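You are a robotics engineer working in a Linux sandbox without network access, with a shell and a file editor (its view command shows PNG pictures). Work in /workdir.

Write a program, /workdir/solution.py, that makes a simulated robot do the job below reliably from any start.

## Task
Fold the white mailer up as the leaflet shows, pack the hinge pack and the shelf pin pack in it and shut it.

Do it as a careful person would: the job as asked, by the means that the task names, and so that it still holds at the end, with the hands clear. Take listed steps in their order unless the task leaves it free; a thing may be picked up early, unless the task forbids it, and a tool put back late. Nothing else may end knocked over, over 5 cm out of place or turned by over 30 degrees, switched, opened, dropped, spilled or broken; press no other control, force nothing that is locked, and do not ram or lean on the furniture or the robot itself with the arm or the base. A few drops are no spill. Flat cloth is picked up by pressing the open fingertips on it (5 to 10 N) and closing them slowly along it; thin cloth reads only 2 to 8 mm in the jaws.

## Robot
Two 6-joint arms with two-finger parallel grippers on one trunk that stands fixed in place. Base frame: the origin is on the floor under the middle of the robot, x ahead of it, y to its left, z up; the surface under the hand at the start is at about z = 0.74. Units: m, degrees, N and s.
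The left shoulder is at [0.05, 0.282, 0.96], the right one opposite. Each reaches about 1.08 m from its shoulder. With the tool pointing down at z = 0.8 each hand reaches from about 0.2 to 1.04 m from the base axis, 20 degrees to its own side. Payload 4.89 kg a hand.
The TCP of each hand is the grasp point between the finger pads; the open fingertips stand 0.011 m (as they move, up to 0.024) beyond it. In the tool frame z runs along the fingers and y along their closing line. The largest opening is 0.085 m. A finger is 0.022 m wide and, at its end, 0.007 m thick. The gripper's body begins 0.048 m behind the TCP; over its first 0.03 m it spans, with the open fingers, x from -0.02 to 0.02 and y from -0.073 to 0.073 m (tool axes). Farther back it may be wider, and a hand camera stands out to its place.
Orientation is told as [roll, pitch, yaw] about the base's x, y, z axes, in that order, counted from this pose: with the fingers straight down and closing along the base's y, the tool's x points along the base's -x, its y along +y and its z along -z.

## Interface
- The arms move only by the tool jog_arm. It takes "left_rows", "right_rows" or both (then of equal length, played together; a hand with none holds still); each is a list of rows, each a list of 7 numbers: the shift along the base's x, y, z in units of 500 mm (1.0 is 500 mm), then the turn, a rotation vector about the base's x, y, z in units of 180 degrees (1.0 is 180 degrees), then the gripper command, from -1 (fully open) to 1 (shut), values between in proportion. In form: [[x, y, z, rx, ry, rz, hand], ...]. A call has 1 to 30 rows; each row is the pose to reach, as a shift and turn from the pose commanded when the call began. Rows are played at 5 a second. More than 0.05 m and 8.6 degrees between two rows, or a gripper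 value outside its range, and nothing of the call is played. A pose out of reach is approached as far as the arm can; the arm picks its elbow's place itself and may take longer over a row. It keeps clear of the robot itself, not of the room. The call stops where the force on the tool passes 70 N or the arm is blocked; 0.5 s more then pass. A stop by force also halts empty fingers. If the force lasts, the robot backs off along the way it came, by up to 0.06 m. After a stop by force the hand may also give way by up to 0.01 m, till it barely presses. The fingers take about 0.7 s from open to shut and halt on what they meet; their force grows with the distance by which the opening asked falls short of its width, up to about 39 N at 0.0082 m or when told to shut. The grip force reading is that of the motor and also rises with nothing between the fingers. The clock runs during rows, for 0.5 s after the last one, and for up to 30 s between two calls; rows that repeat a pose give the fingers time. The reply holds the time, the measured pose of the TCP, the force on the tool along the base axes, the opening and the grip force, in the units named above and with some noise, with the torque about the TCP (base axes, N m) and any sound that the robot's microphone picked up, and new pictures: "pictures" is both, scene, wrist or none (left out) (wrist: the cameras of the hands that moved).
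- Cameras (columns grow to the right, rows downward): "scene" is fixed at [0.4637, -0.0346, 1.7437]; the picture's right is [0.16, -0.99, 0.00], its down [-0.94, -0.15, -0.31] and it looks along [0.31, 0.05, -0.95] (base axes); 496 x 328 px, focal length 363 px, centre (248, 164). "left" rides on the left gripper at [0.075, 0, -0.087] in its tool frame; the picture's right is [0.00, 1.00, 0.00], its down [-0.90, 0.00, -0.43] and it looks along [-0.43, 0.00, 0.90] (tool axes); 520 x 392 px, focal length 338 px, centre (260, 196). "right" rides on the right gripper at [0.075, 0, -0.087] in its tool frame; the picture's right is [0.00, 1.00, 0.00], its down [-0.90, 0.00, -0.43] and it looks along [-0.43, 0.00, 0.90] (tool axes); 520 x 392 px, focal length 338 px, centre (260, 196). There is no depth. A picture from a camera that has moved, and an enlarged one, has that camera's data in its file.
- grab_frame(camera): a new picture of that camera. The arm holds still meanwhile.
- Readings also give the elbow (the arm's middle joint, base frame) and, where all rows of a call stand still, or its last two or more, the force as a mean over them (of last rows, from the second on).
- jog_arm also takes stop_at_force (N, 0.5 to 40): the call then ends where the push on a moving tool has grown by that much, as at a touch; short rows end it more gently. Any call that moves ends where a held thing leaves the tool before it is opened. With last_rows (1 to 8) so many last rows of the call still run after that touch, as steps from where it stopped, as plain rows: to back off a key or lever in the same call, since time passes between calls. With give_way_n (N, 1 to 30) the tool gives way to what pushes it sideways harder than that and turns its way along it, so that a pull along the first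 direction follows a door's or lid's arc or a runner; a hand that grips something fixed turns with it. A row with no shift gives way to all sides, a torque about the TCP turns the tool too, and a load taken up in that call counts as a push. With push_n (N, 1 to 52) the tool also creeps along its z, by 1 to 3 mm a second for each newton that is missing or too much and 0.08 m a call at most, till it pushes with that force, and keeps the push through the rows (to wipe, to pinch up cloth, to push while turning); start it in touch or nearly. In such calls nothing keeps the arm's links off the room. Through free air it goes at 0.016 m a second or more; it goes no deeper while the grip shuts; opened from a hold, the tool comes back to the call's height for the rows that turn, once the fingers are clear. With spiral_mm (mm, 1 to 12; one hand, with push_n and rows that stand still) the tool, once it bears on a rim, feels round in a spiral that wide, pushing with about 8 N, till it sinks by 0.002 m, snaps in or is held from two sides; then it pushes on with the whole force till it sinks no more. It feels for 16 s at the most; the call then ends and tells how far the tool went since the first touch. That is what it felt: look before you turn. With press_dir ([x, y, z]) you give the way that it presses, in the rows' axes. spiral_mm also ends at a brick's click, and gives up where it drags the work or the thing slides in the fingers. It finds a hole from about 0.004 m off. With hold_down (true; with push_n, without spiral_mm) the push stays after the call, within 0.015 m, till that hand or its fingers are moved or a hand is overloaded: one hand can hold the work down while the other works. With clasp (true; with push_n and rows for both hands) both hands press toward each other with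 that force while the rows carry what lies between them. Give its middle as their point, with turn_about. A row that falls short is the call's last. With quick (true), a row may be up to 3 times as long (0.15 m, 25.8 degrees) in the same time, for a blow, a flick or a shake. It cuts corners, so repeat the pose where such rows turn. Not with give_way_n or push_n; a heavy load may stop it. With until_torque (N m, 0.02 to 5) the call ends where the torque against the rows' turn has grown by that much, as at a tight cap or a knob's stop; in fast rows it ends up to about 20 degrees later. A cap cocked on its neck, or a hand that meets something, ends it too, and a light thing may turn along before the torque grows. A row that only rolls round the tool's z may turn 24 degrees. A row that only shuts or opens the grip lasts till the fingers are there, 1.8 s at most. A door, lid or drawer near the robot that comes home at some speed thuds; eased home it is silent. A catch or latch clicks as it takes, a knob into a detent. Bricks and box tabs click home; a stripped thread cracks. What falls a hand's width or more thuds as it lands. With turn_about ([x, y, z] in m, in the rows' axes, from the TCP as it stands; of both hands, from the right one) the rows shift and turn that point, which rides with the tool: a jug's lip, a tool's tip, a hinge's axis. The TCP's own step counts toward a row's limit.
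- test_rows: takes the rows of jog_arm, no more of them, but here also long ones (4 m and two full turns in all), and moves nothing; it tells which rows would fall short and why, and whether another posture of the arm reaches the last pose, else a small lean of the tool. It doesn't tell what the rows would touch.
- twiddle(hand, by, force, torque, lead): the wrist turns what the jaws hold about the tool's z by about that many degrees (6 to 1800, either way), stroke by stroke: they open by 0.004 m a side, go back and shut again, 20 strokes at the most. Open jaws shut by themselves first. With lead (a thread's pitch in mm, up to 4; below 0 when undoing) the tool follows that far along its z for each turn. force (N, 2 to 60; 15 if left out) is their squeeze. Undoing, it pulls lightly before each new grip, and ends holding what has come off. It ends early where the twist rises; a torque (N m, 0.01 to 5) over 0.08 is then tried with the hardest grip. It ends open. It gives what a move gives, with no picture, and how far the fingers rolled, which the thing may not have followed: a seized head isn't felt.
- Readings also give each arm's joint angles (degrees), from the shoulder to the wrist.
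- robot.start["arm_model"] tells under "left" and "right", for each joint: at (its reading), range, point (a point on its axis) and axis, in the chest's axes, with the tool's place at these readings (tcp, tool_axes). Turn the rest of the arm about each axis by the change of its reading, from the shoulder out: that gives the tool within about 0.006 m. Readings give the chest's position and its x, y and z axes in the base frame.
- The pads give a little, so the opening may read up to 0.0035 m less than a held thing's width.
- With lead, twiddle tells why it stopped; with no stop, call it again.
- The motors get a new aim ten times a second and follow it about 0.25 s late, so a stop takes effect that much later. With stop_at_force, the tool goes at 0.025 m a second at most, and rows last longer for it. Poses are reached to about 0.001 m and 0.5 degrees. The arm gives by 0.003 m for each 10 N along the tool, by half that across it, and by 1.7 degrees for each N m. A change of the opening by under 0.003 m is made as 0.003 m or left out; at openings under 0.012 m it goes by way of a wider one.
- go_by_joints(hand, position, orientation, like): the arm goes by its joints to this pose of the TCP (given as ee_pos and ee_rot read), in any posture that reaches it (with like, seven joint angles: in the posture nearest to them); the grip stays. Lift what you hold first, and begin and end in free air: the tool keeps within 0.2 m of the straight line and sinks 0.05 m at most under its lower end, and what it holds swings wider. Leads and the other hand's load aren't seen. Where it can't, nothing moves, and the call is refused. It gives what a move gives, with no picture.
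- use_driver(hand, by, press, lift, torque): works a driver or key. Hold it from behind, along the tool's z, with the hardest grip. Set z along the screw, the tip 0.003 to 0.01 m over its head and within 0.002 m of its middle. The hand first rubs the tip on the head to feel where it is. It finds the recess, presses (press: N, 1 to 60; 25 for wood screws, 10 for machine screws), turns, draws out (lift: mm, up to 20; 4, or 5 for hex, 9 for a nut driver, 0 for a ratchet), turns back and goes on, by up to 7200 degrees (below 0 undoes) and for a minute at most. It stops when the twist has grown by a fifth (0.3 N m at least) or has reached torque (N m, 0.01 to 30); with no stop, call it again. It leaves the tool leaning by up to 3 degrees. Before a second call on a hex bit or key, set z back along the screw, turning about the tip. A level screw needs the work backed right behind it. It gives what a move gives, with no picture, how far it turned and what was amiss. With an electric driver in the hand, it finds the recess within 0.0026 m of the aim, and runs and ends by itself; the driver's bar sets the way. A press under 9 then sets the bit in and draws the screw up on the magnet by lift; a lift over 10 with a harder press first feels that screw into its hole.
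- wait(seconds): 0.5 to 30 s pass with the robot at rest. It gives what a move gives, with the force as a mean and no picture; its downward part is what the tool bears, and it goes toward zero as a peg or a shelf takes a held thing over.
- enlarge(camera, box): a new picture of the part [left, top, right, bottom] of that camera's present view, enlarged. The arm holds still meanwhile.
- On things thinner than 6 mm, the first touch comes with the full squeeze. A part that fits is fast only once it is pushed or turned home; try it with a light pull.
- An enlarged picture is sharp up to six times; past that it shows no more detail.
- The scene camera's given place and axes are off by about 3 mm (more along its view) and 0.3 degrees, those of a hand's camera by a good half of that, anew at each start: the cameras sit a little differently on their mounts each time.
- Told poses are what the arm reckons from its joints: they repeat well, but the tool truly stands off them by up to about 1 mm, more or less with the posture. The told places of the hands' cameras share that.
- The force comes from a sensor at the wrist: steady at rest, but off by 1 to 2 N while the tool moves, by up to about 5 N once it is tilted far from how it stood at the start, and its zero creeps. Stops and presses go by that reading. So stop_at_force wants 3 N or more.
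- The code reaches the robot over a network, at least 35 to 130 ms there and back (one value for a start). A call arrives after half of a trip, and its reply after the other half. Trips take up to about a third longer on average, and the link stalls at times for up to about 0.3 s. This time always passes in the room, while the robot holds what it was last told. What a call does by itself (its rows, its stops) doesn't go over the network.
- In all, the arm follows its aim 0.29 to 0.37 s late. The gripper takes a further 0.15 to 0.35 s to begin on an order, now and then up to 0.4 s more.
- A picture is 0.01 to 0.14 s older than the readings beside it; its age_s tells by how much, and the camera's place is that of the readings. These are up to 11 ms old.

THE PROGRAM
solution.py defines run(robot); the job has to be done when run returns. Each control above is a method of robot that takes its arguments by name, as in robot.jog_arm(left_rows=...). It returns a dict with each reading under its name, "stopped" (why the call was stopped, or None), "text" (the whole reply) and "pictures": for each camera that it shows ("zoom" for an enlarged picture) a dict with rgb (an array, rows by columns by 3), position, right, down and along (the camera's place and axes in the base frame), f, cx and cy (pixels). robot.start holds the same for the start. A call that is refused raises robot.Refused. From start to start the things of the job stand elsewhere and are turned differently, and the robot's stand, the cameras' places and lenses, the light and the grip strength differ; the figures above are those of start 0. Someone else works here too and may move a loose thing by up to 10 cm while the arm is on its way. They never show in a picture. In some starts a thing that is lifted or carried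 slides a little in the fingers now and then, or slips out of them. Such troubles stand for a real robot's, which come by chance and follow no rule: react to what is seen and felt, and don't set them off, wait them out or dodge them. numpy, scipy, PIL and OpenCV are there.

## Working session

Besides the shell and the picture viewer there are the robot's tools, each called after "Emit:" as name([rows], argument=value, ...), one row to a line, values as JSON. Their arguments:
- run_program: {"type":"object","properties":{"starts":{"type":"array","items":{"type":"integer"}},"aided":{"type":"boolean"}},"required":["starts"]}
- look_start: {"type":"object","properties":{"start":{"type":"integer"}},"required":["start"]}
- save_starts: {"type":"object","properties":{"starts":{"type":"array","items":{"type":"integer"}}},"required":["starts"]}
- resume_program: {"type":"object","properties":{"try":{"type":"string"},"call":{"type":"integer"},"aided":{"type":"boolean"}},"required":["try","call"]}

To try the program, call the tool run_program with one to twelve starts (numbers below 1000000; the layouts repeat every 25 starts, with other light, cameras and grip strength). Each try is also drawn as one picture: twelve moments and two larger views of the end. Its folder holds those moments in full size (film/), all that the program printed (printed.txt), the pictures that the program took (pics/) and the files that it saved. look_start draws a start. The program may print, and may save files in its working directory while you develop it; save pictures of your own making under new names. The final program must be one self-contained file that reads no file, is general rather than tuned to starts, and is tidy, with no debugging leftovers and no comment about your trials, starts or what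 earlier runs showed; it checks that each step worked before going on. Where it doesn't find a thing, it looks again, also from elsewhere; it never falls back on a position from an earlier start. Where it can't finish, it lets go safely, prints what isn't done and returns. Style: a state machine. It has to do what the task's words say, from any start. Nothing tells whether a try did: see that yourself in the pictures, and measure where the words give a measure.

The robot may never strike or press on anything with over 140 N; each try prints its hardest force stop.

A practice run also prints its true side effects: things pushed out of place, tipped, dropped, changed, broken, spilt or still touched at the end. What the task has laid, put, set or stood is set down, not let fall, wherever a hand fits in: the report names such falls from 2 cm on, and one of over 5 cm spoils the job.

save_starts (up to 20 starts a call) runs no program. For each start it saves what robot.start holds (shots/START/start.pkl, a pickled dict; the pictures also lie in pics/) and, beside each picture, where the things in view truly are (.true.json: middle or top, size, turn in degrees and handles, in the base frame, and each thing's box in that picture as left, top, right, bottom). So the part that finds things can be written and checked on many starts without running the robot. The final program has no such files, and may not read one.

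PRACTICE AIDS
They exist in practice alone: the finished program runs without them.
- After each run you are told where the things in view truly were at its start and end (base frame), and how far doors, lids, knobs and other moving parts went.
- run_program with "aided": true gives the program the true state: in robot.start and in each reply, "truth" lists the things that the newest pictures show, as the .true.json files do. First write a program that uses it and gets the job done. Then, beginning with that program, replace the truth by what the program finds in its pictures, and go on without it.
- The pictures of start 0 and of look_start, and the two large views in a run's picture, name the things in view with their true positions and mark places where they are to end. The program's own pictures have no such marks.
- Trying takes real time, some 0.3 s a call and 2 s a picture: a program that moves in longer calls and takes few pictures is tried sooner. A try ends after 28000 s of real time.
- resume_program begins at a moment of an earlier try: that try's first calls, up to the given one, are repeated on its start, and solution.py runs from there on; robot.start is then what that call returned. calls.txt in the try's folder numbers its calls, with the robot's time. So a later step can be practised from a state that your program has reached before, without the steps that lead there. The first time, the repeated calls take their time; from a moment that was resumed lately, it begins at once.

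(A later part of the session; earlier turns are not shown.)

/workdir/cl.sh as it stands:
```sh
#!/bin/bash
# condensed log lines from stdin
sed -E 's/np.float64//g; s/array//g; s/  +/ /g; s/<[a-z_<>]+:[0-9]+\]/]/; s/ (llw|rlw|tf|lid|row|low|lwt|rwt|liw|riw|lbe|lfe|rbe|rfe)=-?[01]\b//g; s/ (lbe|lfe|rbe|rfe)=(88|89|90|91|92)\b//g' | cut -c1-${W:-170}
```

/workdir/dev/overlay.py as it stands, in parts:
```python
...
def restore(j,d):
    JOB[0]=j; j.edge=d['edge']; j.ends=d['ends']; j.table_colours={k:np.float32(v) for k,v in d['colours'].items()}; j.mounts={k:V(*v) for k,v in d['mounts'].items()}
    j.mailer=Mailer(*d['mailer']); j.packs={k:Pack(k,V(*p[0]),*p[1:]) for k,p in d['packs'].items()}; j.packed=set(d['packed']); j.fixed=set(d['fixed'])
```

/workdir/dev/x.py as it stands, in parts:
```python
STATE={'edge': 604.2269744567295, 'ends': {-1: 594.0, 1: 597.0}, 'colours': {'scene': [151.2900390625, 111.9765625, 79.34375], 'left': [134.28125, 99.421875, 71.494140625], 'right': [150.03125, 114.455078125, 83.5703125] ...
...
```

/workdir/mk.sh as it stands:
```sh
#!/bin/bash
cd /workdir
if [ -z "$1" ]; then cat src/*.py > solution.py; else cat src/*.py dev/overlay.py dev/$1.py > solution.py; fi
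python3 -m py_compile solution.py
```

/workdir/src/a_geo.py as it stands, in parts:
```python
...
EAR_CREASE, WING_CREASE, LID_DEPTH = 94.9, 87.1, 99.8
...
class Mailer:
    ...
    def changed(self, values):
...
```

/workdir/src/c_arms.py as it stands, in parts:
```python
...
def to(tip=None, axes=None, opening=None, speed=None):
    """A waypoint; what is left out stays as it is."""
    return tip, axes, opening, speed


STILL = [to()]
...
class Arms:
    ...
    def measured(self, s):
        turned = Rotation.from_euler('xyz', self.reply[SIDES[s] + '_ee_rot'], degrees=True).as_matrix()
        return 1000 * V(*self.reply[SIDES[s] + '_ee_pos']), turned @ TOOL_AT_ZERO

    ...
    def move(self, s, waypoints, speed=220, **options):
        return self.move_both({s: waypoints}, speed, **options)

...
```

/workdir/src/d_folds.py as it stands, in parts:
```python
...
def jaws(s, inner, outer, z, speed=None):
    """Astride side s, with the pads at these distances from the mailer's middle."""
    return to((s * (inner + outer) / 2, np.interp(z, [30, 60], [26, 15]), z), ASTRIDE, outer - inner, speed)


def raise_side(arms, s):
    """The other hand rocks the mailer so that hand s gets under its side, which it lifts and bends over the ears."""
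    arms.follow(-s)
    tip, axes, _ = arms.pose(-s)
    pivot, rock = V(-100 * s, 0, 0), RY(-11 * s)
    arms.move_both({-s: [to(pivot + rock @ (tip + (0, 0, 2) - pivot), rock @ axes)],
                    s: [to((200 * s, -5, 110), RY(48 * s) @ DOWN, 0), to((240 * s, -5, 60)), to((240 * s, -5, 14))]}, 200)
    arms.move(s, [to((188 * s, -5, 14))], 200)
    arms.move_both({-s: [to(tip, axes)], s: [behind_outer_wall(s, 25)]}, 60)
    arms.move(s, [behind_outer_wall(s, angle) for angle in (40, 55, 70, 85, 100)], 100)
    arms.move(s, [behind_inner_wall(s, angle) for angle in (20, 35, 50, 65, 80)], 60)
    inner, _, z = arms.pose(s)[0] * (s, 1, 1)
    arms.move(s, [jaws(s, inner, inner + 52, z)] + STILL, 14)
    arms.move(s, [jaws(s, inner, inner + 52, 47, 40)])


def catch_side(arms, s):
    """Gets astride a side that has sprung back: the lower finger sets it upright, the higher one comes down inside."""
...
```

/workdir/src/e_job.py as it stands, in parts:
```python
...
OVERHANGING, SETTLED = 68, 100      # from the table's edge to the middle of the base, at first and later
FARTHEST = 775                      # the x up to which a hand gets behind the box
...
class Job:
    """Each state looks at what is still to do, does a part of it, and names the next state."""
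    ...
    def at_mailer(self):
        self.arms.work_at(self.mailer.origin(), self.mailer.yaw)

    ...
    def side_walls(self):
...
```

```bash
cd /workdir && cat runs/048_start14/log.txt | ./cl.sh | head -40; tail -2 runs/048_start14/log.txt | ./cl.sh
```

```text
[1 377s run:1588] r:91.8,14.4,110.6 F -1.0,-0.7,-0.1 w68.9 | fw=92 row=52 rwt=39 @1,-1,2 y-91
[2 379s let_go:1466] l:-95.3,-30.3,77.7 F 1.0,-0.5,-1.7 w22.7 | fw=79 row=52 rwt=39 @-0,-1,1 y-91
[3 381s let_go:1466] r:91.4,-37.1,156.7 F -0.8,-0.3,0.1 w85.3 | fw=79 row=52 rwt=39 @-0,-1,1 y-91
[4 384s raise_hands:1011] l:-94.8,-136.7,287.3 F 0.7,-0.2,-1.7 w0.0 r:90.3,-33.1,286.3 F -0.4,-0.0,0.4 w0.0 | bw=79 fw=79 row=52 rwt=39 @-0,-1,1 y-91
LOOK [1, 2] 0.94/507 err [ 0.6 -0. -0. ] guess [ 1.2 -0.4 0.5] bw=81/79 lfe=94/90 row=49/52 rwt=45/39 riw=67/71 
BEGIN folding the side walls call 6
[7 390s take_front_wall:773] l:-169.8,-19.9,149.3 F -0.4,0.1,-0.8 w0.0 r:45.4,-61.2,70.1 F -0.1,-0.0,1.4 w32.4 | bw=79 fw=79 rbe=86 riw=71 row=52 rwt=39 @-0,-1,1 y-91
[8 393s take_front_wall:774] r:30.1,-57.0,25.6 F -0.1,0.2,1.3 w32.4 | bw=79 fw=79 rbe=86 riw=71 row=52 rwt=39 @-0,-1,1 y-91
[9 396s take_front_wall:777] r:29.9,-51.5,26.1 F -0.7,0.3,0.9 w2.7 | bw=77 fw=90 rbe=86 riw=71 row=52 rwt=39 @1,0,2 y-91
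[10 397s take_front_wall:781] l:-169.8,-20.6,149.4 F -0.4,0.1,-0.9 w0.0 r:30.3,-50.9,25.7 F -0.8,-0.9,7.7 w2.7 | bw=76 fw=90 rbe=86 riw=71 row=52 rwt=39 @1,1,2 y-91
[11 402s square_walls:810] l:-94.7,10.8,25.7 F 1.8,-1.3,-1.5 w3.2 | fw=90 rbe=86 riw=71 row=52 rwt=39 @1,-0,1 y-91
[12 406s square_walls:814] l:-93.4,6.2,16.2 F 1.0,-5.3,36.5 w3.2 r:30.0,-51.2,25.4 F -2.3,5.5,4.1 w3.2 | fw=92 rbe=86 riw=71 row=52 rwt=39 @1,-1,1 y-91
[13 409s square_walls:818] l:-93.4,4.9,9.6 F 0.5,-8.8,41.1 w3.2 | fw=93 riw=71 row=52 rwt=39 @1,-1,1 y-92
[14 410s square_walls:819] l:-93.9,4.8,10.3 F 3.4,-0.5,3.0 w3.2 | fw=92 riw=71 row=52 rwt=39 @1,-1,2 y-91
[15 413s leave_front_wall:786] r:110.5,-51.3,109.5 F -0.8,0.2,0.9 w0.0 | bw=92 fw=92 riw=71 rwt=39 @-0,-0,2 y-91
[16 417s catch_side:864] r:122.2,18.5,74.6 F -0.3,-1.0,0.2 w69.9 | riw=71 row=52 rwt=39 @-0,-0,2 y-91
[17 420s catch_side:865] r:83.0,19.8,47.0 F -0.1,-0.0,-0.1 w52.9 | riw=82 row=79 rwt=41 @-0,-0,2 y-91
[18 423s lock_side:873] r:82.3,24.5,30.6 F 0.2,-4.0,20.6 w40.8 | riw=119 row=86 rwt=20 @-1,2,1 y-90
[19 426s lock_side:874] l:-92.0,6.0,10.8 F 10.8,4.4,2.1 w3.2 r:88.3,22.7,30.5 F -16.1,-5.5,9.0 w36.5 | riw=130 rlw=4 row=88 rwt=11 @5,1,2 y-91
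[20 428s lock_side:879] l:-92.2,5.4,10.7 F 10.1,3.4,-1.2 w3.2 r:90.1,24.5,30.1 F -11.8,-6.7,10.2 w28.4 | bw=92 riw=134 rlw=15 row=89 rwt=14 @4,2,2 y-90
[21 430s lock_side:873] r:83.4,26.3,24.6 F 2.8,-3.5,6.5 w36.7 | bw=91 riw=111 row=90 rwt=35 @-0,1,1 y-91
[22 433s lock_side:874] r:95.4,26.6,25.4 F -1.0,-1.1,-3.0 w9.2 | riw=123 row=91 rwt=56 @-0,1,2 y-91 tilt1
[23 435s lock_side:876] r:95.3,27.1,23.1 F 2.9,-3.8,35.7 w9.2 | riw=120 row=90 rwt=59 @-0,1,1 y-91
[24 438s lock_side:877] r:95.2,27.0,23.5 F -2.0,-1.1,0.4 w20.0 | riw=120 row=90 rwt=51 @-0,1,2 y-91
[25 439s lock_side:878] r:95.1,27.0,23.5 F -2.1,-1.1,0.1 w20.0 | riw=120 row=90 rwt=51 @-0,1,2 y-91
[26 441s lock_side:879] r:94.6,25.9,24.8 F -1.4,-0.9,0.3 w27.3 | riw=120 row=90 rwt=45 @-0,1,1 y-91
[27 443s lock_side:873] r:83.1,26.4,24.4 F 0.5,-1.6,6.3 w37.3 | bw=92 riw=107 row=90 rwt=39 @-0,-0,1 y-91
[28 446s lock_side:874] r:95.1,26.5,25.1 F 0.0,-0.4,-2.6 w9.2 | riw=123 row=91 rwt=56 @-0,-0,2 y-91 tilt1
[29 448s lock_side:876] r:94.9,27.3,23.0 F 3.0,-4.9,37.1 w9.2 | riw=120 row=90 rwt=59 @-0,-0,1 y-91
[30 451s lock_side:877] r:94.8,27.2,23.4 F -1.8,-0.7,0.5 w20.0 | riw=119 row=90 rwt=52 @-0,-0,2 y-91
[31 452s lock_side:878] r:94.8,27.2,23.4 F -2.0,-1.1,0.8 w20.0 | riw=119 row=90 rwt=52 @-0,-0,2 y-91
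[32 454s lock_side:879] r:94.3,25.7,24.6 F -1.7,-0.8,-0.3 w27.3 | riw=118 row=90 rwt=46 @-0,-0,2 y-91
[33 457s lock_side:882] r:90.8,14.9,109.9 F -0.9,-0.5,-0.2 w68.0 | riw=80 row=52 rwt=29 @-0,-0,2 y-91
[32 454s lock_side:879] r:94.3,25.7,24.6 F -1.7,-0.8,-0.3 w27.3 | riw=118 row=90 rwt=46 @-0,-0,2 y-91
[33 457s lock_side:882] r:90.8,14.9,109.9 F -0.9,-0.5,-0.2 w68.0 | riw=80 row=52 rwt=29 @-0,-0,2 y-91
```

```bash
cd /workdir && grep -n "def lock" -A22 dev/steps.py | head -50; grep -n "def mv\|def go\|def move\|sync" dev/lib.py | head; for d in runs/043_start{19,21,4,37,9} runs/046_start{37,7,9,18,13}; do echo "$d"; grep -E "lock_side" $(find $d -name log.txt) | ./cl.sh | sed -n '3,5p;9,11p' | sed -E 's/^\[[0-9]+ [0-9]+s lock_side//; s/ @.* y-[0-9]+//' | paste - - - | cut -c1-260; done
```

```text
43:    def sync(s,h):
69:    def go(s,left=None,right=None,speed=200,rs=40,**k):
85:                for h in rr: s.sync(h)
89:                for h in rr: s.sync(h)
94:                for h in rr: s.sync(h)
118:    b.one(h,[(b.cur(h)[0]+V(*d),)]+STILL*2); b.sync(h)
runs/043_start19
:850] r:95.2,26.9,19.9 F 2.6,-4.4,30.1 w9.6 | riw=105 row=90 rwt=75	:851] r:95.2,26.7,20.2 F 0.4,-1.7,-0.3 w19.9 | riw=104 row=90 rwt=75	:852] l:-94.4,5.1,11.1 F 0.7,-2.6,8.0 w2.9 r:95.2,26.7,20.2 F 0.5,-1.5,-0.3 w19.9 | riw=104 row=90 rwt=75
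:850] l:-94.4,26.3,20.7 F -0.5,-8.4,40.0 w9.6 | liw=90 low=90 lwt=90 riw=97 row=90 rwt=84 HEARD click	:851] l:-94.6,26.2,20.9 F 2.4,-4.1,0.6 w20.4 | liw=90 low=90 lwt=90 riw=97 row=90 rwt=84	:852] l:-94.6,26.2,20.9 F 2.3,-4.1,0.6 w20.4 | liw=90 low=90 lwt=90 r
runs/043_start21
:850] r:94.8,26.1,23.0 F 2.4,-2.7,41.4 w9.7 | riw=99 row=90 rwt=82 HEARD click	:851] r:95.1,25.9,23.2 F -1.7,0.3,0.3 w19.9 | riw=97 row=90 rwt=82	:852] r:95.1,25.9,23.2 F -1.5,-0.0,0.3 w19.9 | riw=97 row=90 rwt=82
:850] l:-94.9,26.5,17.6 F -4.8,1.3,35.9 w9.7 | liw=88 low=90 lwt=92 riw=97 row=90 rwt=84 HEARD click	:851] l:-95.4,25.9,18.0 F -2.9,2.8,1.2 w20.3 | liw=88 low=90 lwt=91 riw=97 row=90 rwt=84	:852] l:-95.4,25.9,18.0 F -2.8,2.4,1.1 w20.3 | liw=88 low=90 lwt=91 ri
runs/043_start4
:850] r:95.0,26.8,18.4 F 2.5,-2.1,32.2 w9.6 | riw=96 rlw=7 row=90 rwt=85 HEARD click	:851] r:95.1,26.3,18.6 F -0.4,0.1,1.7 w20.3 | riw=94 rlw=7 row=89 rwt=85	:852] r:95.1,26.4,18.6 F -0.5,-0.0,1.6 w20.3 | riw=94 rlw=7 row=89 rwt=85
:848] l:-95.4,26.0,25.4 F 0.3,0.6,2.3 w9.3 | liw=110 low=90 lwt=70 riw=95 rlw=7 row=90 rwt=86	:850] l:-95.2,26.5,18.0 F -1.8,-2.7,34.2 w9.6 | liw=91 low=90 lwt=90 riw=95 rlw=7 row=90 rwt=86 HEARD click	:851] l:-95.9,26.8,18.5 F 0.9,-2.0,3.0 w20.3 | liw=89 low=
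runs/043_start37
:850] r:95.3,26.2,17.2 F 1.9,-4.4,23.6 w9.5 | riw=94 rlw=98 row=90 rwt=86 HEARD click	:851] r:95.5,25.8,17.3 F 0.8,-2.4,1.5 w19.5 | riw=92 rlw=98 row=90 rwt=87	:852] r:95.5,25.8,17.3 F 0.4,-1.8,1.5 w19.5 | riw=92 rlw=98 row=90 rwt=87
:850] l:-95.2,26.3,16.9 F -0.2,-3.7,30.3 w9.5 | liw=90 low=90 lwt=90 riw=94 rlw=97 row=90 rwt=87 HEARD click	:851] l:-95.4,25.8,17.2 F 0.7,-0.4,1.4 w19.5 | liw=89 low=90 lwt=90 riw=94 rlw=97 row=90 rwt=87	:852] l:-95.3,25.8,17.2 F 1.0,-0.7,1.1 w19.5 | liw=89 l
runs/043_start9
:850] r:94.8,26.9,18.7 F 6.2,-2.1,28.2 w9.7 | riw=99 row=90 rwt=82 HEARD click	:851] r:95.1,26.7,18.9 F 3.4,0.4,-1.8 w19.9 | riw=97 row=90 rwt=82	:852] r:95.1,26.7,18.9 F 3.3,0.4,-2.2 w19.9 | riw=97 row=90 rwt=82
:850] l:-95.1,26.5,17.6 F -6.6,-0.7,36.1 w9.7 | liw=88 low=90 lwt=92 riw=97 row=90 rwt=84 HEARD click	:851] l:-95.6,25.9,17.8 F -0.0,-0.1,1.7 w20.3 | liw=88 low=90 lwt=92 riw=97 row=90 rwt=84	:852] l:-95.7,25.9,17.8 F -0.1,0.1,1.9 w20.3 | liw=88 low=90 lwt=92 
runs/046_start37
:864] r:94.4,26.2,17.8 F 2.7,-5.1,24.4 w9.5 | riw=96 rlw=6 row=90 rwt=85 HEARD click	:865] r:94.5,25.8,18.1 F 0.1,-2.6,-1.0 w19.5 | riw=94 rlw=6 row=89 rwt=86	:866] r:94.5,25.8,18.1 F 0.4,-3.1,-0.8 w19.5 | riw=94 rlw=6 row=90 rwt=86
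:864] l:-95.2,26.8,17.9 F -2.9,-1.0,29.5 w9.5 | liw=96 low=90 lwt=84 riw=94 rlw=6 row=90 rwt=86 HEARD click	:865] l:-95.9,26.7,18.2 F 0.1,-0.1,0.8 w20.5 | liw=95 low=90 lwt=85 riw=94 rlw=6 row=90 rwt=86	:866] l:-95.9,26.7,18.2 F 0.2,-0.5,0.8 w20.5 | liw=95 low
runs/046_start7
:864] r:95.0,25.4,17.1 F 6.6,-2.0,27.1 w9.6 | riw=90 rlw=2 row=90 rwt=90 HEARD click	:865] r:95.2,25.0,17.5 F 2.6,-0.7,-2.2 w19.5 | riw=89 rlw=2 row=90 rwt=90	:866] r:95.2,25.0,17.5 F 2.4,-0.7,-2.3 w19.5 | riw=89 rlw=2 row=90 rwt=90
:864] l:-95.1,26.5,16.8 F -4.1,-2.6,35.3 w9.6 | liw=88 low=90 lwt=92 riw=91 rlw=2 row=90 rwt=90 HEARD click	:865] l:-95.5,26.0,17.1 F -0.1,-0.6,2.6 w19.5 | liw=88 low=90 lwt=91 riw=91 rlw=2 row=90 rwt=90	:866] l:-95.5,26.0,17.2 F -1.0,-1.4,2.6 w19.5 | liw=88 l
runs/046_start9
:864] r:95.3,26.6,18.4 F 6.3,-1.7,28.5 w9.7 | riw=98 row=90 rwt=82 HEARD click	:865] r:95.3,26.2,18.8 F 3.5,0.5,-2.4 w19.9 | riw=97 row=90 rwt=82	:866] l:-94.5,4.5,13.1 F -0.4,-2.2,6.9 w3.2 r:95.3,26.2,18.7 F 3.4,0.1,-2.2 w19.9 | riw=97 row=90 rwt=82
:864] l:-95.0,26.3,21.5 F -4.0,-2.9,41.4 w9.7 | liw=86 low=90 lwt=94 riw=98 row=90 rwt=83 HEARD click	:865] l:-95.1,26.1,21.7 F -0.5,-0.7,1.6 w20.3 | liw=86 low=90 lwt=93 riw=98 row=90 rwt=83	:866] l:-95.1,26.1,21.7 F -0.6,-0.6,1.7 w20.3 | liw=86 low=90 lwt=93
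runs/046_start18
:864] r:95.2,26.6,18.4 F 2.2,-1.1,32.7 w9.7 | riw=93 row=90 rwt=88 HEARD click	:865] r:95.2,26.2,18.5 F -1.9,1.1,1.1 w20.5 | riw=91 row=90 rwt=88	:866] r:95.2,26.2,18.6 F -1.7,0.9,1.2 w20.5 | riw=91 row=90 rwt=88
:864] l:-95.1,27.2,18.6 F -4.4,-4.0,34.0 w9.7 | liw=86 low=90 lwt=94 riw=92 row=90 rwt=88 HEARD click	:865] l:-95.2,26.8,18.7 F -1.0,-1.8,-1.5 w20.5 | liw=86 low=90 lwt=93 riw=92 row=90 rwt=88	:866] l:-95.2,26.8,18.7 F -1.1,-1.9,-1.6 w20.5 | liw=86 low=90 lwt=
runs/046_start13
:864] r:93.9,26.0,20.6 F 2.4,-6.0,33.4 w9.6 | riw=86 rlw=2 row=90 rwt=95 HEARD click	:865] r:94.1,25.8,20.6 F 0.3,-0.9,-0.8 w20.4 | riw=86 rlw=2 row=90 rwt=94	:866] r:94.1,25.8,20.6 F -0.0,-0.9,-0.7 w20.4 | riw=86 rlw=2 row=90 rwt=94
:864] l:-94.4,26.7,21.9 F -4.6,-4.3,37.3 w9.6 | liw=88 low=90 lwt=93 riw=87 rlw=2 row=90 rwt=93 HEARD click	:865] l:-94.5,26.6,22.2 F -0.4,-0.8,-0.1 w20.4 | liw=87 low=90 lwt=92 riw=87 rlw=2 row=90 rwt=93	:866] l:-94.4,26.6,22.1 F -0.3,-0.8,-0.3 w20.4 | liw=87
```

```bash
cd /workdir && sed -n '186,190p;206,212p' runs/048_start14/calls.txt; cat > dev/x1.py <<'EOF'
def run(robot):
    job=Job(robot); restore(job,STATE); arms=job.arms
    job.mailer=job.mailer.changed({'x':min(job.edge+SETTLED,FARTHEST)}); job.at_mailer()
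    arms.aim={1:(*arms.measured(1),0),-1:(*arms.measured(-1),0)}
    s=1; u=EAR_CREASE
    for k in range(2):
        arms.move(s,[to((u,26,27),opening=14)]+STILL*2)
        arms.move(s,[to((u,26,3))]+STILL*2,20)
        arms.move(s,[to(opening=0)]+STILL*4)
        if arms.clicks: break
        arms.move(s,[to((u,26,-2))]+STILL*2,20)
    arms.move(s,[to((u,26,25),opening=26)],40)
EOF
(echo "STATE=$(cat runs/046_start14/state154.txt)"; cat dev/x1.py) > dev/x.py; ./mk.sh x
```

```text
186 371.4 s jog_arm
187 373.3 s jog_arm
188 376.7 s jog_arm
189 379.2 s jog_arm
190 381.3 s jog_arm
206 425.5 s jog_arm
207 428.2 s jog_arm
208 430.2 s jog_arm
209 432.7 s jog_arm
210 435.0 s jog_arm
211 437.5 s jog_arm
212 438.7 s jog_arm
```

Emit:
resume_program(try="048_start14", call=209, aided=true)

```text
start 14: the program ran to its end; ended at 449 s after 9 calls; force stops 0; side effects: mailer left front ear is still touched; mailer left back ear is still touched; mailer right inner is still touched; picture: runs/049_start14/film.png
truly, at the start (base frame, m): white mailer middle [0.871, 0.059, 0.741], turned 116.0 degrees; hinge pack middle [0.863, 0.273, 0.749], turned 118.0 degrees; white mailer inside top [0.868, 0.057, 0.743], turned 116.0 degrees; shelf pin pack middle [0.832, -0.308, 0.749], turned 62.0 degrees; white mailer right inner wall middle [0.79, 0.223, 0.741], turned to 0.0 degrees (shut 90.0, open 0.0); white mailer right wall top middle [0.802, 0.197, 0.741], turned to -0.0 degrees (shut 90.0, open 0.0); white mailer right back ear middle [0.751, 0.13, 0.741], turned to 0.0 degrees (shut 90.0, open 0.0); white mailer right outer wall middle [0.816, 0.171, 0.741], turned to -0.0 degrees (shut 90.0, open 0.0); white mailer tuck flap middle [0.668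, -0.042, 0.741], turned to -0.0 degrees (shut 90.0, open 0.0); white mailer right lid wing middle [0.685, 0.085, 0.741], turned to 0.0 degrees (shut 90.0, open 0.0); white mailer right front ear middle [0.888, 0.198, 0.741], turned to -0.0 degrees (shut 90.0, open 0.0); white mailer left lid wing middle [0.779, -0.105, 0.741], turned to 0.0 degrees (shut 90.0, open 0.0); white mailer lid middle [0.733, -0.01, 0.741], turned to -0.0 degrees (shut 90.0, open 0.0); white mailer back wall middle [0.801, 0.024, 0.741], turned to -0.0 degrees (shut 90.0, open 0.0)
truly, at the end (base frame, m): white mailer middle [0.704, 0.0, 0.742], turned -91.0 degrees; hinge pack middle [0.711, 0.385, 0.749], turned 180.0 degrees; white mailer inside top [0.708, 0.0, 0.743], turned -91.0 degrees; shelf pin pack middle [0.708, -0.385, 0.749], turned 0.0 degrees; white mailer right inner wall middle [0.703, -0.087, 0.774], turned to 111.6 degrees (shut 90.0, open 0.0); white mailer right outer wall middle [0.703, -0.098, 0.769], turned to 89.3 degrees (shut 90.0, open 0.0); white mailer right wall top middle [0.703, -0.096, 0.797], turned to 54.6 degrees (shut 90.0, open 0.0); white mailer left front ear middle [0.677, 0.096, 0.766], turned to 89.8 degrees (shut 90.0, open 0.0); white mailer left back ear middle [0.734, 0.095, 0.766], turned to 89.8 degrees (shut 90.0, open 0.0); white mailer right front ear middle [0.675, -0.094, 0.766], turned to 89.4 degrees (shut 90.0, open 0.0); white mailer left outer wall middle [0.706, 0.125, 0.742], turned to 0.7 degrees (shut 90.0, open 0.0); white mailer left wall top middle [0.706, 0.155, 0.742], turned to 1.1 degrees (shut 90.0, open 0.0); white mailer right lid wing middle [0.756, -0.106, 0.845], turned to 0.7 degrees (shut 90.0, open 0.0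); white mailer left inner wall middle [0.706, 0.184, 0.743], turned to 0.7 degrees (shut 90.0, open 0.0); white mailer left lid wing middle [0.759, 0.106, 0.845], turned to 0.7 degrees (shut 90.0, open 0.0); white mailer back wall middle [0.755, 0.0, 0.768], turned to 91.7 degrees (shut 90.0, open 0.0)
truly, parts that move: white mailer right inner wall turns from 90 (shut) to 0 (open) degrees: 0 at the start, 0 to 111.6 on the way, 111.6 at the end; white mailer right wall top turns from 90 (shut) to 0 (open) degrees: -0 at the start, -0 to 71.6 on the way, 54.6 at the end; white mailer right back ear turns from 90 (shut) to 0 (open) degrees: 0 at the start, 0 to 0 on the way, 0 at the end; white mailer right outer wall turns from 90 (shut) to 0 (open) degrees: -0 at the start, -0 to 90.6 on the way, 89.3 at the end; white mailer tuck flap turns from 90 (shut) to 0 (open) degrees: -0 at the start, -0.9 to -0 on the way, -0.9 at the end; white mailer right lid wing turns from 90 (shut) to 0 (open) degrees: 0 at the start, -1.4 to 14.6 on the way, 0.7 at the end; white mailer right front ear turns from 90 (shut) to 0 (open) degrees: -0 at the start, -0 to 90.2 on the way, 89.4 at the end; white mailer left lid wing turns from 90 (shut) to 0 (open) degrees: 0 at the start, 0 to 0.7 on the way, 0.7 at the end
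```

```bash
cd /workdir && cat runs/049_start14/log.txt | ./cl.sh | head -40
```

```text
[1 434s run:1589] r:94.6,26.0,27.3 F -2.9,-0.9,-0.9 w14.0 | bw=92 fw=92 row=90 rwt=50 @1,1,2 y-91
[2 436s run:1590] r:93.3,25.2,16.6 F -3.7,-2.8,28.6 w14.0 | bw=92 fw=92 row=89 rwt=72 @1,1,1 y-91
[3 438s run:1591] r:95.5,25.3,16.5 F 0.6,-3.3,27.3 w10.0 | bw=91 fw=91 row=90 rwt=70 @-0,-0,1 y-90
[4 440s run:1593] r:95.4,25.4,16.4 F 0.9,-4.3,39.0 w9.7 | bw=91 fw=91 row=90 rwt=70 @-0,-0,1 y-90
[5 441s run:1589] r:94.1,25.6,27.3 F -1.8,-0.7,-0.6 w14.3 | bw=92 fw=91 row=90 rwt=56 @1,-0,2 y-91
[6 443s run:1590] r:94.0,25.7,16.0 F -2.7,0.3,26.1 w14.3 | bw=92 fw=92 row=90 rwt=71 @1,-0,1 y-91
[7 445s run:1591] r:95.4,25.7,16.1 F 2.6,-1.3,29.0 w9.7 | bw=92 fw=92 row=90 rwt=70 @1,-0,1 y-91
[8 447s run:1593] r:95.3,25.8,16.1 F 2.8,-3.1,39.0 w9.7 | bw=92 fw=92 row=90 rwt=70 @-0,-0,1 y-90
[9 449s run:1594] r:94.8,25.4,25.2 F -1.7,-0.9,-0.2 w25.9 | bw=92 fw=92 row=89 rwt=55 @1,-0,2 y-91
```

```bash
cd /workdir && cat > dev/x1.py <<'EOF'
def run(robot):
    job=Job(robot); restore(job,STATE); arms=job.arms
    job.side_walls()
EOF
(echo "STATE=$(cat runs/046_start14/state154.txt)"; cat dev/x1.py) > dev/x.py; ./mk.sh x
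```

```text
(no output)
```

Emit:
resume_program(try="046_start14", call=154, aided=true)

```text
start 14: the program crashed; ended at 379 s after 38 calls; force stops 1, the hardest at 70 N; side effects: mailer left front ear is still touched; mailer left back ear is still touched; picture: runs/050_start14/film.png
truly, at the start (base frame, m): white mailer middle [0.871, 0.059, 0.741], turned 116.0 degrees; hinge pack middle [0.863, 0.273, 0.749], turned 118.0 degrees; white mailer inside top [0.868, 0.057, 0.743], turned 116.0 degrees; shelf pin pack middle [0.832, -0.308, 0.749], turned 62.0 degrees; white mailer right inner wall middle [0.79, 0.223, 0.741], turned to 0.0 degrees (shut 90.0, open 0.0); white mailer right wall top middle [0.802, 0.197, 0.741], turned to -0.0 degrees (shut 90.0, open 0.0); white mailer right back ear middle [0.751, 0.13, 0.741], turned to 0.0 degrees (shut 90.0, open 0.0); white mailer right outer wall middle [0.816, 0.171, 0.741], turned to -0.0 degrees (shut 90.0, open 0.0); white mailer tuck flap middle [0.668, -0.042, 0.741], turned to -0.0 degrees (shut 90.0, open 0.0); white mailer right lid wing middle [0.685, 0.085, 0.741], turned to 0.0 degrees (shut 90.0, open 0.0); white mailer right front ear middle [0.888, 0.198, 0.741], turned to -0.0 degrees (shut 90.0, open 0.0); white mailer left lid wing middle [0.779, -0.105, 0.741], turned to 0.0 degrees (shut 90.0, open 0.0); white mailer lid middle [0.733, -0.01, 0.741], turned to -0.0 degrees (shut 90.0, open 0.0); white mailer back wall middle [0.801, 0.024, 0.741], turned to -0.0 degrees (shut 90.0, open 0.0)
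truly, at the end (base frame, m): white mailer middle [0.703, 0.001, 0.742], turned -91.0 degrees; hinge pack middle [0.711, 0.385, 0.749], turned 180.0 degrees; white mailer inside top [0.707, 0.001, 0.743], turned -91.0 degrees; shelf pin pack middle [0.708, -0.385, 0.749], turned 0.0 degrees; white mailer left front ear middle [0.676, 0.096, 0.766], turned to 89.9 degrees (shut 90.0, open 0.0); white mailer left back ear middle [0.733, 0.096, 0.766], turned to 89.9 degrees (shut 90.0, open 0.0); white mailer left outer wall middle [0.705, 0.126, 0.742], turned to 0.9 degrees (shut 90.0, open 0.0); white mailer right lid wing middle [0.752, -0.106, 0.845], turned to -1.5 degrees (shut 90.0, open 0.0); white mailer right inner wall middle [0.702, -0.105, 0.798], turned to 71.2 degrees (shut 90.0, open 0.0); white mailer left wall top middle [0.705, 0.156, 0.742], turned to 1.1 degrees (shut 90.0, open 0.0); white mailer right wall top middle [0.702, -0.13, 0.787], turned to 40.0 degrees (shut 90.0, open 0.0); white mailer left inner wall middle [0.706, 0.185, 0.744], turned to 0.5 degrees (shut 90.0, open 0.0); white mailer left lid wing middle [0.754, 0.106, 0.845], turned to 0.7 degrees (shut 90.0, open 0.0); white mailer right back ear middle [0.73, -0.095, 0.766], turned to 88.8 degrees (shut 90.0, open 0.0); white mailer right front ear middle [0.674, -0.094, 0.766], turned to 89.1 degrees (shut 90.0, open 0.0); white mailer right outer wall middle [0.702, -0.114, 0.763], turned to 52.1 degrees (shut 90.0, open 0.0)
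truly, parts that move: white mailer right inner wall turns from 90 (shut) to 0 (open) degrees: 0 at the start, 0 to 121.3 on the way, 71.2 at the end; white mailer right wall top turns from 90 (shut) to 0 (open) degrees: -0 at the start, -0 to 72.2 on the way, 40 at the end; white mailer right back ear turns from 90 (shut) to 0 (open) degrees: 0 at the start, -6.3 to 160.5 on the way, 88.8 at the end; white mailer right outer wall turns from 90 (shut) to 0 (open) degrees: -0 at the start, -0.1 to 90.5 on the way, 52.1 at the end; white mailer tuck flap turns from 90 (shut) to 0 (open) degrees: -0 at the start, -4.9 to 0.3 on the way, -0.9 at the end; white mailer right lid wing turns from 90 (shut) to 0 (open) degrees: 0 at the start, -3.5 to 1.3 on the way, -1.5 at the end; white mailer right front ear turns from 90 (shut) to 0 (open) degrees: -0 at the start, -1.4 to 163.9 on the way, 89.1 at the end; white mailer left lid wing turns from 90 (shut) to 0 (open) degrees: 0 at the start, 0 to 0.9 on the way, 0.7 at the end
Traceback (most recent call last):
  File "solution.py", line 1585, in run
    job.side_walls()
    ~~~~~~~~~~~~~~^^
  File "solution.py", line 1375, in side_walls
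    lock_side(arms, s)
    ~~~~~~~~~^^^^^^^^^
  File "solution.py", line 883, in lock_side
    raise Failed(f'the {SIDES[s]} tab did not click home')
<run_path>.Failed: the right tab did not click home
```

```bash
cd /workdir && grep -E "square|lock_side|raise_side:85" runs/050_start14/log.txt | ./cl.sh | head -40
```

```text
[8 312s square_walls:810] l:-95.6,10.9,27.1 F 0.8,1.1,-2.1 w2.7 | bw=70 fw=90 @-0,-0,1 y-90
[9 316s square_walls:814] l:-94.0,5.6,16.0 F -0.3,-5.8,35.7 w3.2 | bw=84 fw=92 @1,-1,1 y-91
[10 318s square_walls:818] l:-94.1,4.3,9.4 F -0.1,-8.4,39.4 w2.7 | bw=92 fw=93 @1,-1,1 y-91
[11 319s square_walls:819] l:-94.8,4.4,9.9 F 2.4,-0.9,1.1 w2.7 | bw=92 fw=92 @1,-1,2 y-91
[13 327s raise_side:851] l:-97.2,4.8,11.8 F 1.8,0.0,-1.5 w2.7 r:239.9,-4.6,13.9 F -1.0,1.0,1.5 w0.0 | bw=92 fw=92 low=9 @-2,-1,21 y-91 tilt11
[14 328s raise_side:853] r:188.3,-4.9,14.4 F 1.7,0.9,1.2 w0.0 | bw=92 fw=92 low=9 @-3,-1,21 y-91 tilt10
[15 329s raise_side:854] l:-95.1,5.1,9.7 F 0.3,0.5,0.3 w2.7 r:188.0,-5.2,27.5 F -0.2,1.1,0.2 w0.0 | bw=92 fw=92 riw=8 row=19 rwt=9 @-0,-0,3 y-91 tilt1
[16 332s raise_side:855] r:89.2,-4.8,93.4 F 1.8,0.3,0.3 w0.0 | riw=10 rlw=-4 row=90 rwt=10 @-0,-0,2 y-91
[17 334s raise_side:856] r:58.3,14.8,73.4 F 0.7,-1.2,2.5 w0.0 | riw=22 rlw=-3 row=90 rwt=59 @-1,1,2 y-90
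[18 337s raise_side:858] r:84.0,14.8,72.2 F -1.3,-1.1,2.2 w52.1 | riw=18 rlw=-3 row=90 rwt=64 @-0,-0,2 y-90
[19 339s raise_side:859] r:84.4,19.0,48.1 F -1.4,-1.5,3.5 w52.1 | riw=47 row=90 rwt=71 @-0,-0,2 y-90
[20 341s lock_side:873] r:83.0,26.1,25.3 F -0.2,0.2,7.0 w38.9 | riw=74 row=89 rwt=72 @-0,1,1 y-90
[21 343s lock_side:874] r:95.0,26.3,25.3 F -1.8,-1.2,-1.5 w9.2 | riw=111 row=90 rwt=69 @-0,-0,2 y-90
[22 345s lock_side:876] r:95.0,26.8,23.3 F 2.3,-5.0,38.5 w9.7 | riw=111 row=90 rwt=69 @-0,-0,1 y-90
[23 347s lock_side:877] r:94.7,26.5,22.7 F -2.2,-0.5,0.6 w20.0 | riw=105 row=89 rwt=67 @-0,-0,2 y-90
[24 349s lock_side:878] r:94.8,26.6,22.7 F -2.0,-0.9,0.5 w20.0 | riw=105 row=89 rwt=66 @-0,-0,2 y-90
[25 350s lock_side:879] r:95.3,26.0,24.3 F -1.9,-0.3,-0.5 w25.9 | riw=102 row=89 rwt=66 @1,-0,2 y-90
[26 353s lock_side:873] r:82.9,25.8,24.9 F -0.5,-0.5,6.5 w37.5 | bw=92 riw=95 rlw=-2 row=90 rwt=52 @-0,-0,1 y-91
[27 355s lock_side:874] r:95.0,26.6,25.6 F -1.6,-1.2,-2.8 w9.2 | riw=120 rlw=-2 row=90 rwt=60 @-0,-0,2 y-91 tilt1
[28 357s lock_side:876] r:95.2,26.7,23.5 F 2.1,-4.9,38.6 w9.2 | riw=119 rlw=-2 row=90 rwt=61 @-0,-0,1 y-90
[29 359s lock_side:877] r:94.9,26.8,22.8 F -2.1,-1.1,0.5 w20.0 | riw=111 rlw=-2 row=90 rwt=61 @-0,-0,2 y-90
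[30 361s lock_side:878] r:94.9,26.9,22.9 F -2.2,-1.6,0.5 w20.0 | riw=111 rlw=-2 row=90 rwt=61 @-0,-0,2 y-90
[31 362s lock_side:879] r:94.5,25.3,25.2 F -1.8,-0.6,-0.4 w25.9 | riw=104 row=89 rwt=62 @1,-0,2 y-91
[32 365s lock_side:873] r:83.4,25.9,24.8 F 0.3,-0.2,5.7 w37.3 | bw=92 riw=97 rlw=-2 row=90 rwt=50 @-0,-0,1 y-91
[33 367s lock_side:874] r:94.8,26.3,25.3 F -1.3,-0.5,-2.4 w9.2 | riw=121 rlw=-2 row=90 rwt=58 @-0,-0,2 y-91
[34 369s lock_side:876] r:94.8,26.7,23.4 F 2.5,-2.2,37.5 w9.2 | riw=119 rlw=-2 row=90 rwt=60 @-0,-0,1 y-90
[35 372s lock_side:877] r:94.7,26.7,23.7 F -2.3,-1.1,1.3 w20.0 | riw=111 rlw=-2 row=90 rwt=60 @-0,-0,2 y-90
[36 373s lock_side:878] r:94.7,26.7,23.7 F -2.2,-1.0,0.7 w20.0 | riw=111 rlw=-2 row=90 rwt=60 @-0,-0,2 y-90
[37 375s lock_side:879] r:95.0,25.1,24.9 F -1.4,-0.7,0.0 w27.3 | riw=103 rlw=-2 row=89 rwt=63 @1,-1,2 y-91
[38 378s lock_side:882] r:91.0,14.6,110.7 F -0.9,-1.0,-0.5 w68.3 | riw=71 rlw=-2 row=52 rwt=40 @-0,-1,2 y-91
```

```bash
cd /workdir && python3 - <<'EOF'
p='src/d_folds.py'; s=open(p).read()
s=s.replace("""    arms.move(s, [jaws(s, inner, inner + 52, z)] + STILL, 14)
    arms.move(s, [jaws(s, inner, inner + 52, 47, 40)])
""","""    arms.move(s, [jaws(s, inner, inner + 52, z)] + STILL, 14)
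    # From here on the wall's top holds the ears down, and the front and back wall must be free to make way for it.
    arms.move(-s, [to(opening=26)] + STILL * 2)
    arms.move(s, [jaws(s, inner, inner + 52, 47, 40)])
""")
open(p,'w').write(s)
EOF
./mk.sh x
```

```text
(no output)
```

Emit:
resume_program(try="046_start14", call=154, aided=true)

```text
start 14: the program crashed; ended at 382 s after 39 calls; force stops 0; side effects: mailer is still touched; mailer left side is still touched; picture: runs/051_start14/film.png
truly, at the start (base frame, m): white mailer middle [0.871, 0.059, 0.741], turned 116.0 degrees; hinge pack middle [0.863, 0.273, 0.749], turned 118.0 degrees; white mailer inside top [0.868, 0.057, 0.743], turned 116.0 degrees; shelf pin pack middle [0.832, -0.308, 0.749], turned 62.0 degrees; white mailer right inner wall middle [0.79, 0.223, 0.741], turned to 0.0 degrees (shut 90.0, open 0.0); white mailer right wall top middle [0.802, 0.197, 0.741], turned to -0.0 degrees (shut 90.0, open 0.0); white mailer right back ear middle [0.751, 0.13, 0.741], turned to 0.0 degrees (shut 90.0, open 0.0); white mailer right outer wall middle [0.816, 0.171, 0.741], turned to -0.0 degrees (shut 90.0, open 0.0); white mailer tuck flap middle [0.668, -0.042, 0.741], turned to -0.0 degrees (shut 90.0, open 0.0); white mailer right lid wing middle [0.685, 0.085, 0.741], turned to 0.0 degrees (shut 90.0, open 0.0); white mailer right front ear middle [0.888, 0.198, 0.741], turned to -0.0 degrees (shut 90.0, open 0.0); white mailer left lid wing middle [0.779, -0.105, 0.741], turned to 0.0 degrees (shut 90.0, open 0.0); white mailer lid middle [0.733, -0.01, 0.741], turned to -0.0 degrees (shut 90.0, open 0.0); white mailer back wall middle [0.801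, 0.024, 0.741], turned to -0.0 degrees (shut 90.0, open 0.0)
truly, at the end (base frame, m): white mailer middle [0.709, 0.0, 0.741], turned -90.0 degrees; hinge pack middle [0.711, 0.385, 0.749], turned 180.0 degrees; white mailer inside top [0.713, 0.0, 0.743], turned -90.0 degrees; shelf pin pack middle [0.708, -0.385, 0.749], turned 0.0 degrees; white mailer left front ear middle [0.675, 0.095, 0.77], turned to 90.0 degrees (shut 90.0, open 0.0); white mailer left outer wall middle [0.709, 0.125, 0.741], turned to -0.0 degrees (shut 90.0, open 0.0); white mailer left back ear middle [0.743, 0.095, 0.77], turned to 89.5 degrees (shut 90.0, open 0.0); white mailer right inner wall middle [0.708, -0.106, 0.798], turned to 71.8 degrees (shut 90.0, open 0.0); white mailer left wall top middle [0.709, 0.155, 0.742], turned to 1.0 degrees (shut 90.0, open 0.0); white mailer right lid wing middle [0.781, -0.106, 0.843], turned to -1.1 degrees (shut 90.0, open 0.0); white mailer right wall top middle [0.708, -0.131, 0.787], turned to 39.2 degrees (shut 90.0, open 0.0); white mailer left inner wall middle [0.709, 0.184, 0.742], turned to 0.4 degrees (shut 90.0, open 0.0); white mailer right front ear middle [0.674, -0.096, 0.77], turned to 85.3 degrees (shut 90.0, open 0.0); white mailer right back ear middle [0.743, -0.097, 0.77], turned to 85.2 degrees (shut 90.0, open 0.0); white mailer right outer wall middle [0.708, -0.114, 0.763], turned to 52.1 degrees (shut 90.0, open 0.0); white mailer front wall middle [0.652, 0.0, 0.767], turned to 79.0 degrees (shut 90.0, open 0.0)
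truly, parts that move: white mailer right inner wall turns from 90 (shut) to 0 (open) degrees: 0 at the start, 0 to 122.6 on the way, 71.8 at the end; white mailer right wall top turns from 90 (shut) to 0 (open) degrees: -0 at the start, -0 to 69 on the way, 39.2 at the end; white mailer right back ear turns from 90 (shut) to 0 (open) degrees: 0 at the start, 0 to 90.8 on the way, 85.2 at the end; white mailer right outer wall turns from 90 (shut) to 0 (open) degrees: -0 at the start, -0 to 90.5 on the way, 52.1 at the end; white mailer tuck flap turns from 90 (shut) to 0 (open) degrees: -0 at the start, -0.9 to -0 on the way, -0.9 at the end; white mailer right lid wing turns from 90 (shut) to 0 (open) degrees: 0 at the start, -4.2 to 0.6 on the way, -1.1 at the end; white mailer right front ear turns from 90 (shut) to 0 (open) degrees: -0 at the start, -0 to 93.5 on the way, 85.3 at the end; white mailer left lid wing turns from 90 (shut) to 0 (open) degrees: 0 at the start, 0 to 0.8 on the way, 0.8 at the end
Traceback (most recent call last):
  File "solution.py", line 1587, in run
    job.side_walls()
    ~~~~~~~~~~~~~~^^
  File "solution.py", line 1377, in side_walls
    lock_side(arms, s)
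    ~~~~~~~~~^^^^^^^^^
  File "solution.py", line 885, in lock_side
    raise Failed(f'the {SIDES[s]} tab did not click home')
<run_path>.Failed: the right tab did not click home
```

```bash
cd /workdir && grep -E "square|lock_side|raise_side:8(5[5-9]|6)|side_wall:" runs/051_start14/log.txt | ./cl.sh | head -40
```

```text
[8 312s square_walls:810] l:-94.8,10.7,27.3 F 1.2,-0.3,-1.3 w2.7 | bw=70 fw=90 @1,1,1 y-91
[9 316s square_walls:814] l:-93.7,6.3,17.6 F -0.4,-3.8,38.5 w2.7 | bw=82 fw=92 @1,-0,1 y-91
[10 318s square_walls:818] l:-93.8,4.4,8.4 F -0.2,-8.2,40.3 w3.2 | bw=93 fw=93 @1,-1,1 y-91
[11 319s square_walls:819] l:-94.4,4.7,9.3 F 2.7,-1.6,1.9 w3.2 | bw=92 fw=91 @1,-0,2 y-91
[16 331s raise_side:855] r:90.0,-5.1,92.7 F 1.8,0.1,1.0 w0.0 | riw=10 rlw=-4 row=90 rwt=10 @-0,1,2 y-91
[17 333s raise_side:856] r:58.8,14.7,72.4 F 0.1,-1.3,2.4 w0.0 | lid=-2 riw=26 rlw=-3 row=90 rwt=57 @-1,2,1 y-90
[18 336s raise_side:858] r:84.2,14.7,71.7 F -1.0,-1.8,2.6 w52.1 | riw=21 rlw=-3 row=90 rwt=62 @-0,1,2 y-90
[19 339s raise_side:860] l:-95.2,3.8,8.3 F 0.1,-0.1,0.3 w25.9 | fw=80 riw=21 row=90 rwt=62 @-0,1,1 y-90
[20 341s raise_side:861] r:84.2,19.1,48.0 F -0.5,-1.7,2.8 w52.1 | fw=80 riw=50 row=90 rwt=69 @-0,2,1 y-90
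[21 344s lock_side:875] r:83.2,25.9,24.8 F 1.4,-0.9,7.7 w38.1 | bw=82 rfe=94 riw=78 row=90 rwt=69 @1,3,1 y-90
[22 346s lock_side:876] r:95.2,26.4,25.4 F -3.6,-1.0,-1.4 w9.7 | fw=80 riw=111 row=90 rwt=69 @-0,3,2 y-90 tilt1
[23 348s lock_side:878] r:95.1,26.7,23.4 F 1.8,-4.2,39.4 w9.2 | fw=81 riw=111 row=90 rwt=69 @-0,3,1 y-90
[24 351s lock_side:879] r:95.2,27.0,22.6 F -1.6,-0.7,0.1 w20.0 | fw=81 riw=107 row=89 rwt=65 @1,4,1 y-90
[25 352s lock_side:880] r:95.2,27.0,22.6 F -1.9,-0.5,0.1 w20.0 | fw=81 riw=107 row=89 rwt=65 @1,4,2 y-90
[26 353s lock_side:881] r:94.9,26.0,24.5 F -2.3,-0.6,-0.5 w24.3 | fw=81 riw=102 row=89 rwt=66 @1,4,2 y-90
[27 356s lock_side:875] r:83.1,26.2,24.8 F -0.2,-0.2,6.5 w38.1 | bw=80 riw=94 row=90 rwt=53 @1,4,1 y-90
[28 358s lock_side:876] r:94.6,26.1,25.2 F -3.1,-1.2,-1.7 w9.2 | fw=80 riw=120 row=90 rwt=60 @-0,3,2 y-90
[29 361s lock_side:878] r:94.4,26.5,23.3 F -0.6,-3.1,38.3 w9.2 | fw=80 riw=119 row=90 rwt=60 @-0,4,2 y-90
[30 363s lock_side:879] r:94.8,26.9,23.5 F -2.4,-1.0,0.5 w20.0 | fw=80 riw=116 row=90 rwt=56 @-0,4,1 y-90
[31 364s lock_side:880] r:94.7,26.9,23.6 F -2.3,-1.2,0.3 w20.0 | fw=80 riw=116 row=90 rwt=56 @-0,4,1 y-90
[32 366s lock_side:881] r:95.2,25.7,25.3 F -1.4,-1.1,0.6 w27.3 | fw=80 riw=110 row=89 rwt=56 @1,4,1 y-90
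[33 368s lock_side:875] r:83.1,25.9,24.8 F -0.1,-0.8,7.2 w37.5 | bw=79 riw=97 row=90 rwt=50 @1,4,1 y-90
[34 371s lock_side:876] r:94.9,26.6,25.4 F -1.6,-1.0,0.2 w9.2 | fw=79 riw=123 row=90 rwt=57 @-0,4,3 y-90 tilt1
[35 373s lock_side:878] r:94.7,27.1,23.1 F 3.2,-2.4,38.0 w9.2 | fw=79 riw=121 row=90 rwt=59 @-0,4,1 y-90
[36 376s lock_side:879] r:94.9,27.3,23.6 F -1.7,-0.9,0.6 w20.0 | fw=80 riw=117 row=90 rwt=54 @1,5,1 y-90
[37 377s lock_side:880] r:94.9,27.3,23.6 F -1.7,-0.8,0.6 w20.0 | fw=80 riw=117 row=90 rwt=54 @1,5,1 y-90
[38 378s lock_side:881] r:94.9,25.5,24.6 F -2.2,-0.3,-0.8 w26.5 | fw=80 riw=113 row=90 rwt=54 @1,5,2 y-90
[39 382s lock_side:884] r:91.1,15.0,110.1 F -0.4,-0.5,0.0 w68.0 | fw=79 rbe=85 rfe=85 riw=72 row=52 rwt=39 @1,5,1 y-90
```

```bash
cd /workdir && cat dev/lk.py; cat > dev/acc.py <<'EOF'
import sys,glob
exec(open('/workdir/dev/lk.py').read())
EOF
cat dev/vt.py | head -40
```

```text
exec(open('/workdir/dev/vt.py').read())
def looks(run):
    return [eval(l) for l in open(f'/workdir/runs/{run}/looks.txt')]
def load(run,L):
    vs=[]
    for k in L['views']:
        d=rec(run,k); v=View(d['camera'],d['picture'],d['grippers'],np.float32(L['colours'][d['camera']])); v.d=d
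        v.remount(V(*L['mounts'].get(d['camera'],[0]*6))); vs.append(v)
    return vs,Mailer(*L['guess']),Mailer(*L['true'])
def find(run,k):
    return [L for L in looks(run) if k in L['views']][0]
import pickle,glob,time
for f in ('a_geo','b_vision'): exec(open(f'/workdir/src/{f}.py').read())
np.set_printoptions(precision=1,suppress=True,linewidth=200)
def rec(run,k): return pickle.load(open(glob.glob(f'/workdir/runs/{run}/**/v{k:03d}.pkl',recursive=True)[0],'rb'))
def view(run,k,tc=None):
    d=rec(run,k); v=View(d['camera'],d['picture'],d['grippers'],tc); v.d=d; return v
def draw(v,m=None,packs=(),reach=2,sc=1):
    im=cv2.resize(v.rgb.astype(np.uint8),None,fx=sc,fy=sc); hid=cv2.resize(v.hidden,None,fx=sc,fy=sc)>0.5; im[hid]=im[hid]//2+(0,0,90)
    if m is not None:
        r=Rim(v,m); px,_=r.project(m); st=r.match(m,reach)[2]
        for p,s in zip(px,st): cv2.circle(im,tuple(int(x) for x in np.round((p+.5)*sc-.5)),1,(0,200,0) if s>.5 else (255,0,0),-1)
    for p in packs:
        if p is not None:
            for q in v.project(p.corners()): cv2.circle(im,tuple(int(x) for x in np.round((q+.5)*sc-.5)),2,(0,0,255),-1)
    return im
def save(ims,cols,name='/workdir/pics/m.png',scale=1):
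    h=max(i.shape[0] for i in ims); w=max(i.shape[1] for i in ims)
    ims=[np.pad(i,((0,h-i.shape[0]),(0,w-i.shape[1]),(0,0))) for i in ims]; ims+=[ims[0]*0]*(-len(ims)%cols)
    im=np.vstack([np.hstack(ims[i:i+cols]) for i in range(0,len(ims),cols)])
    cv2.imwrite(name,cv2.resize(im,None,fx=scale,fy=scale,interpolation=cv2.INTER_AREA)[...,::-1])
```

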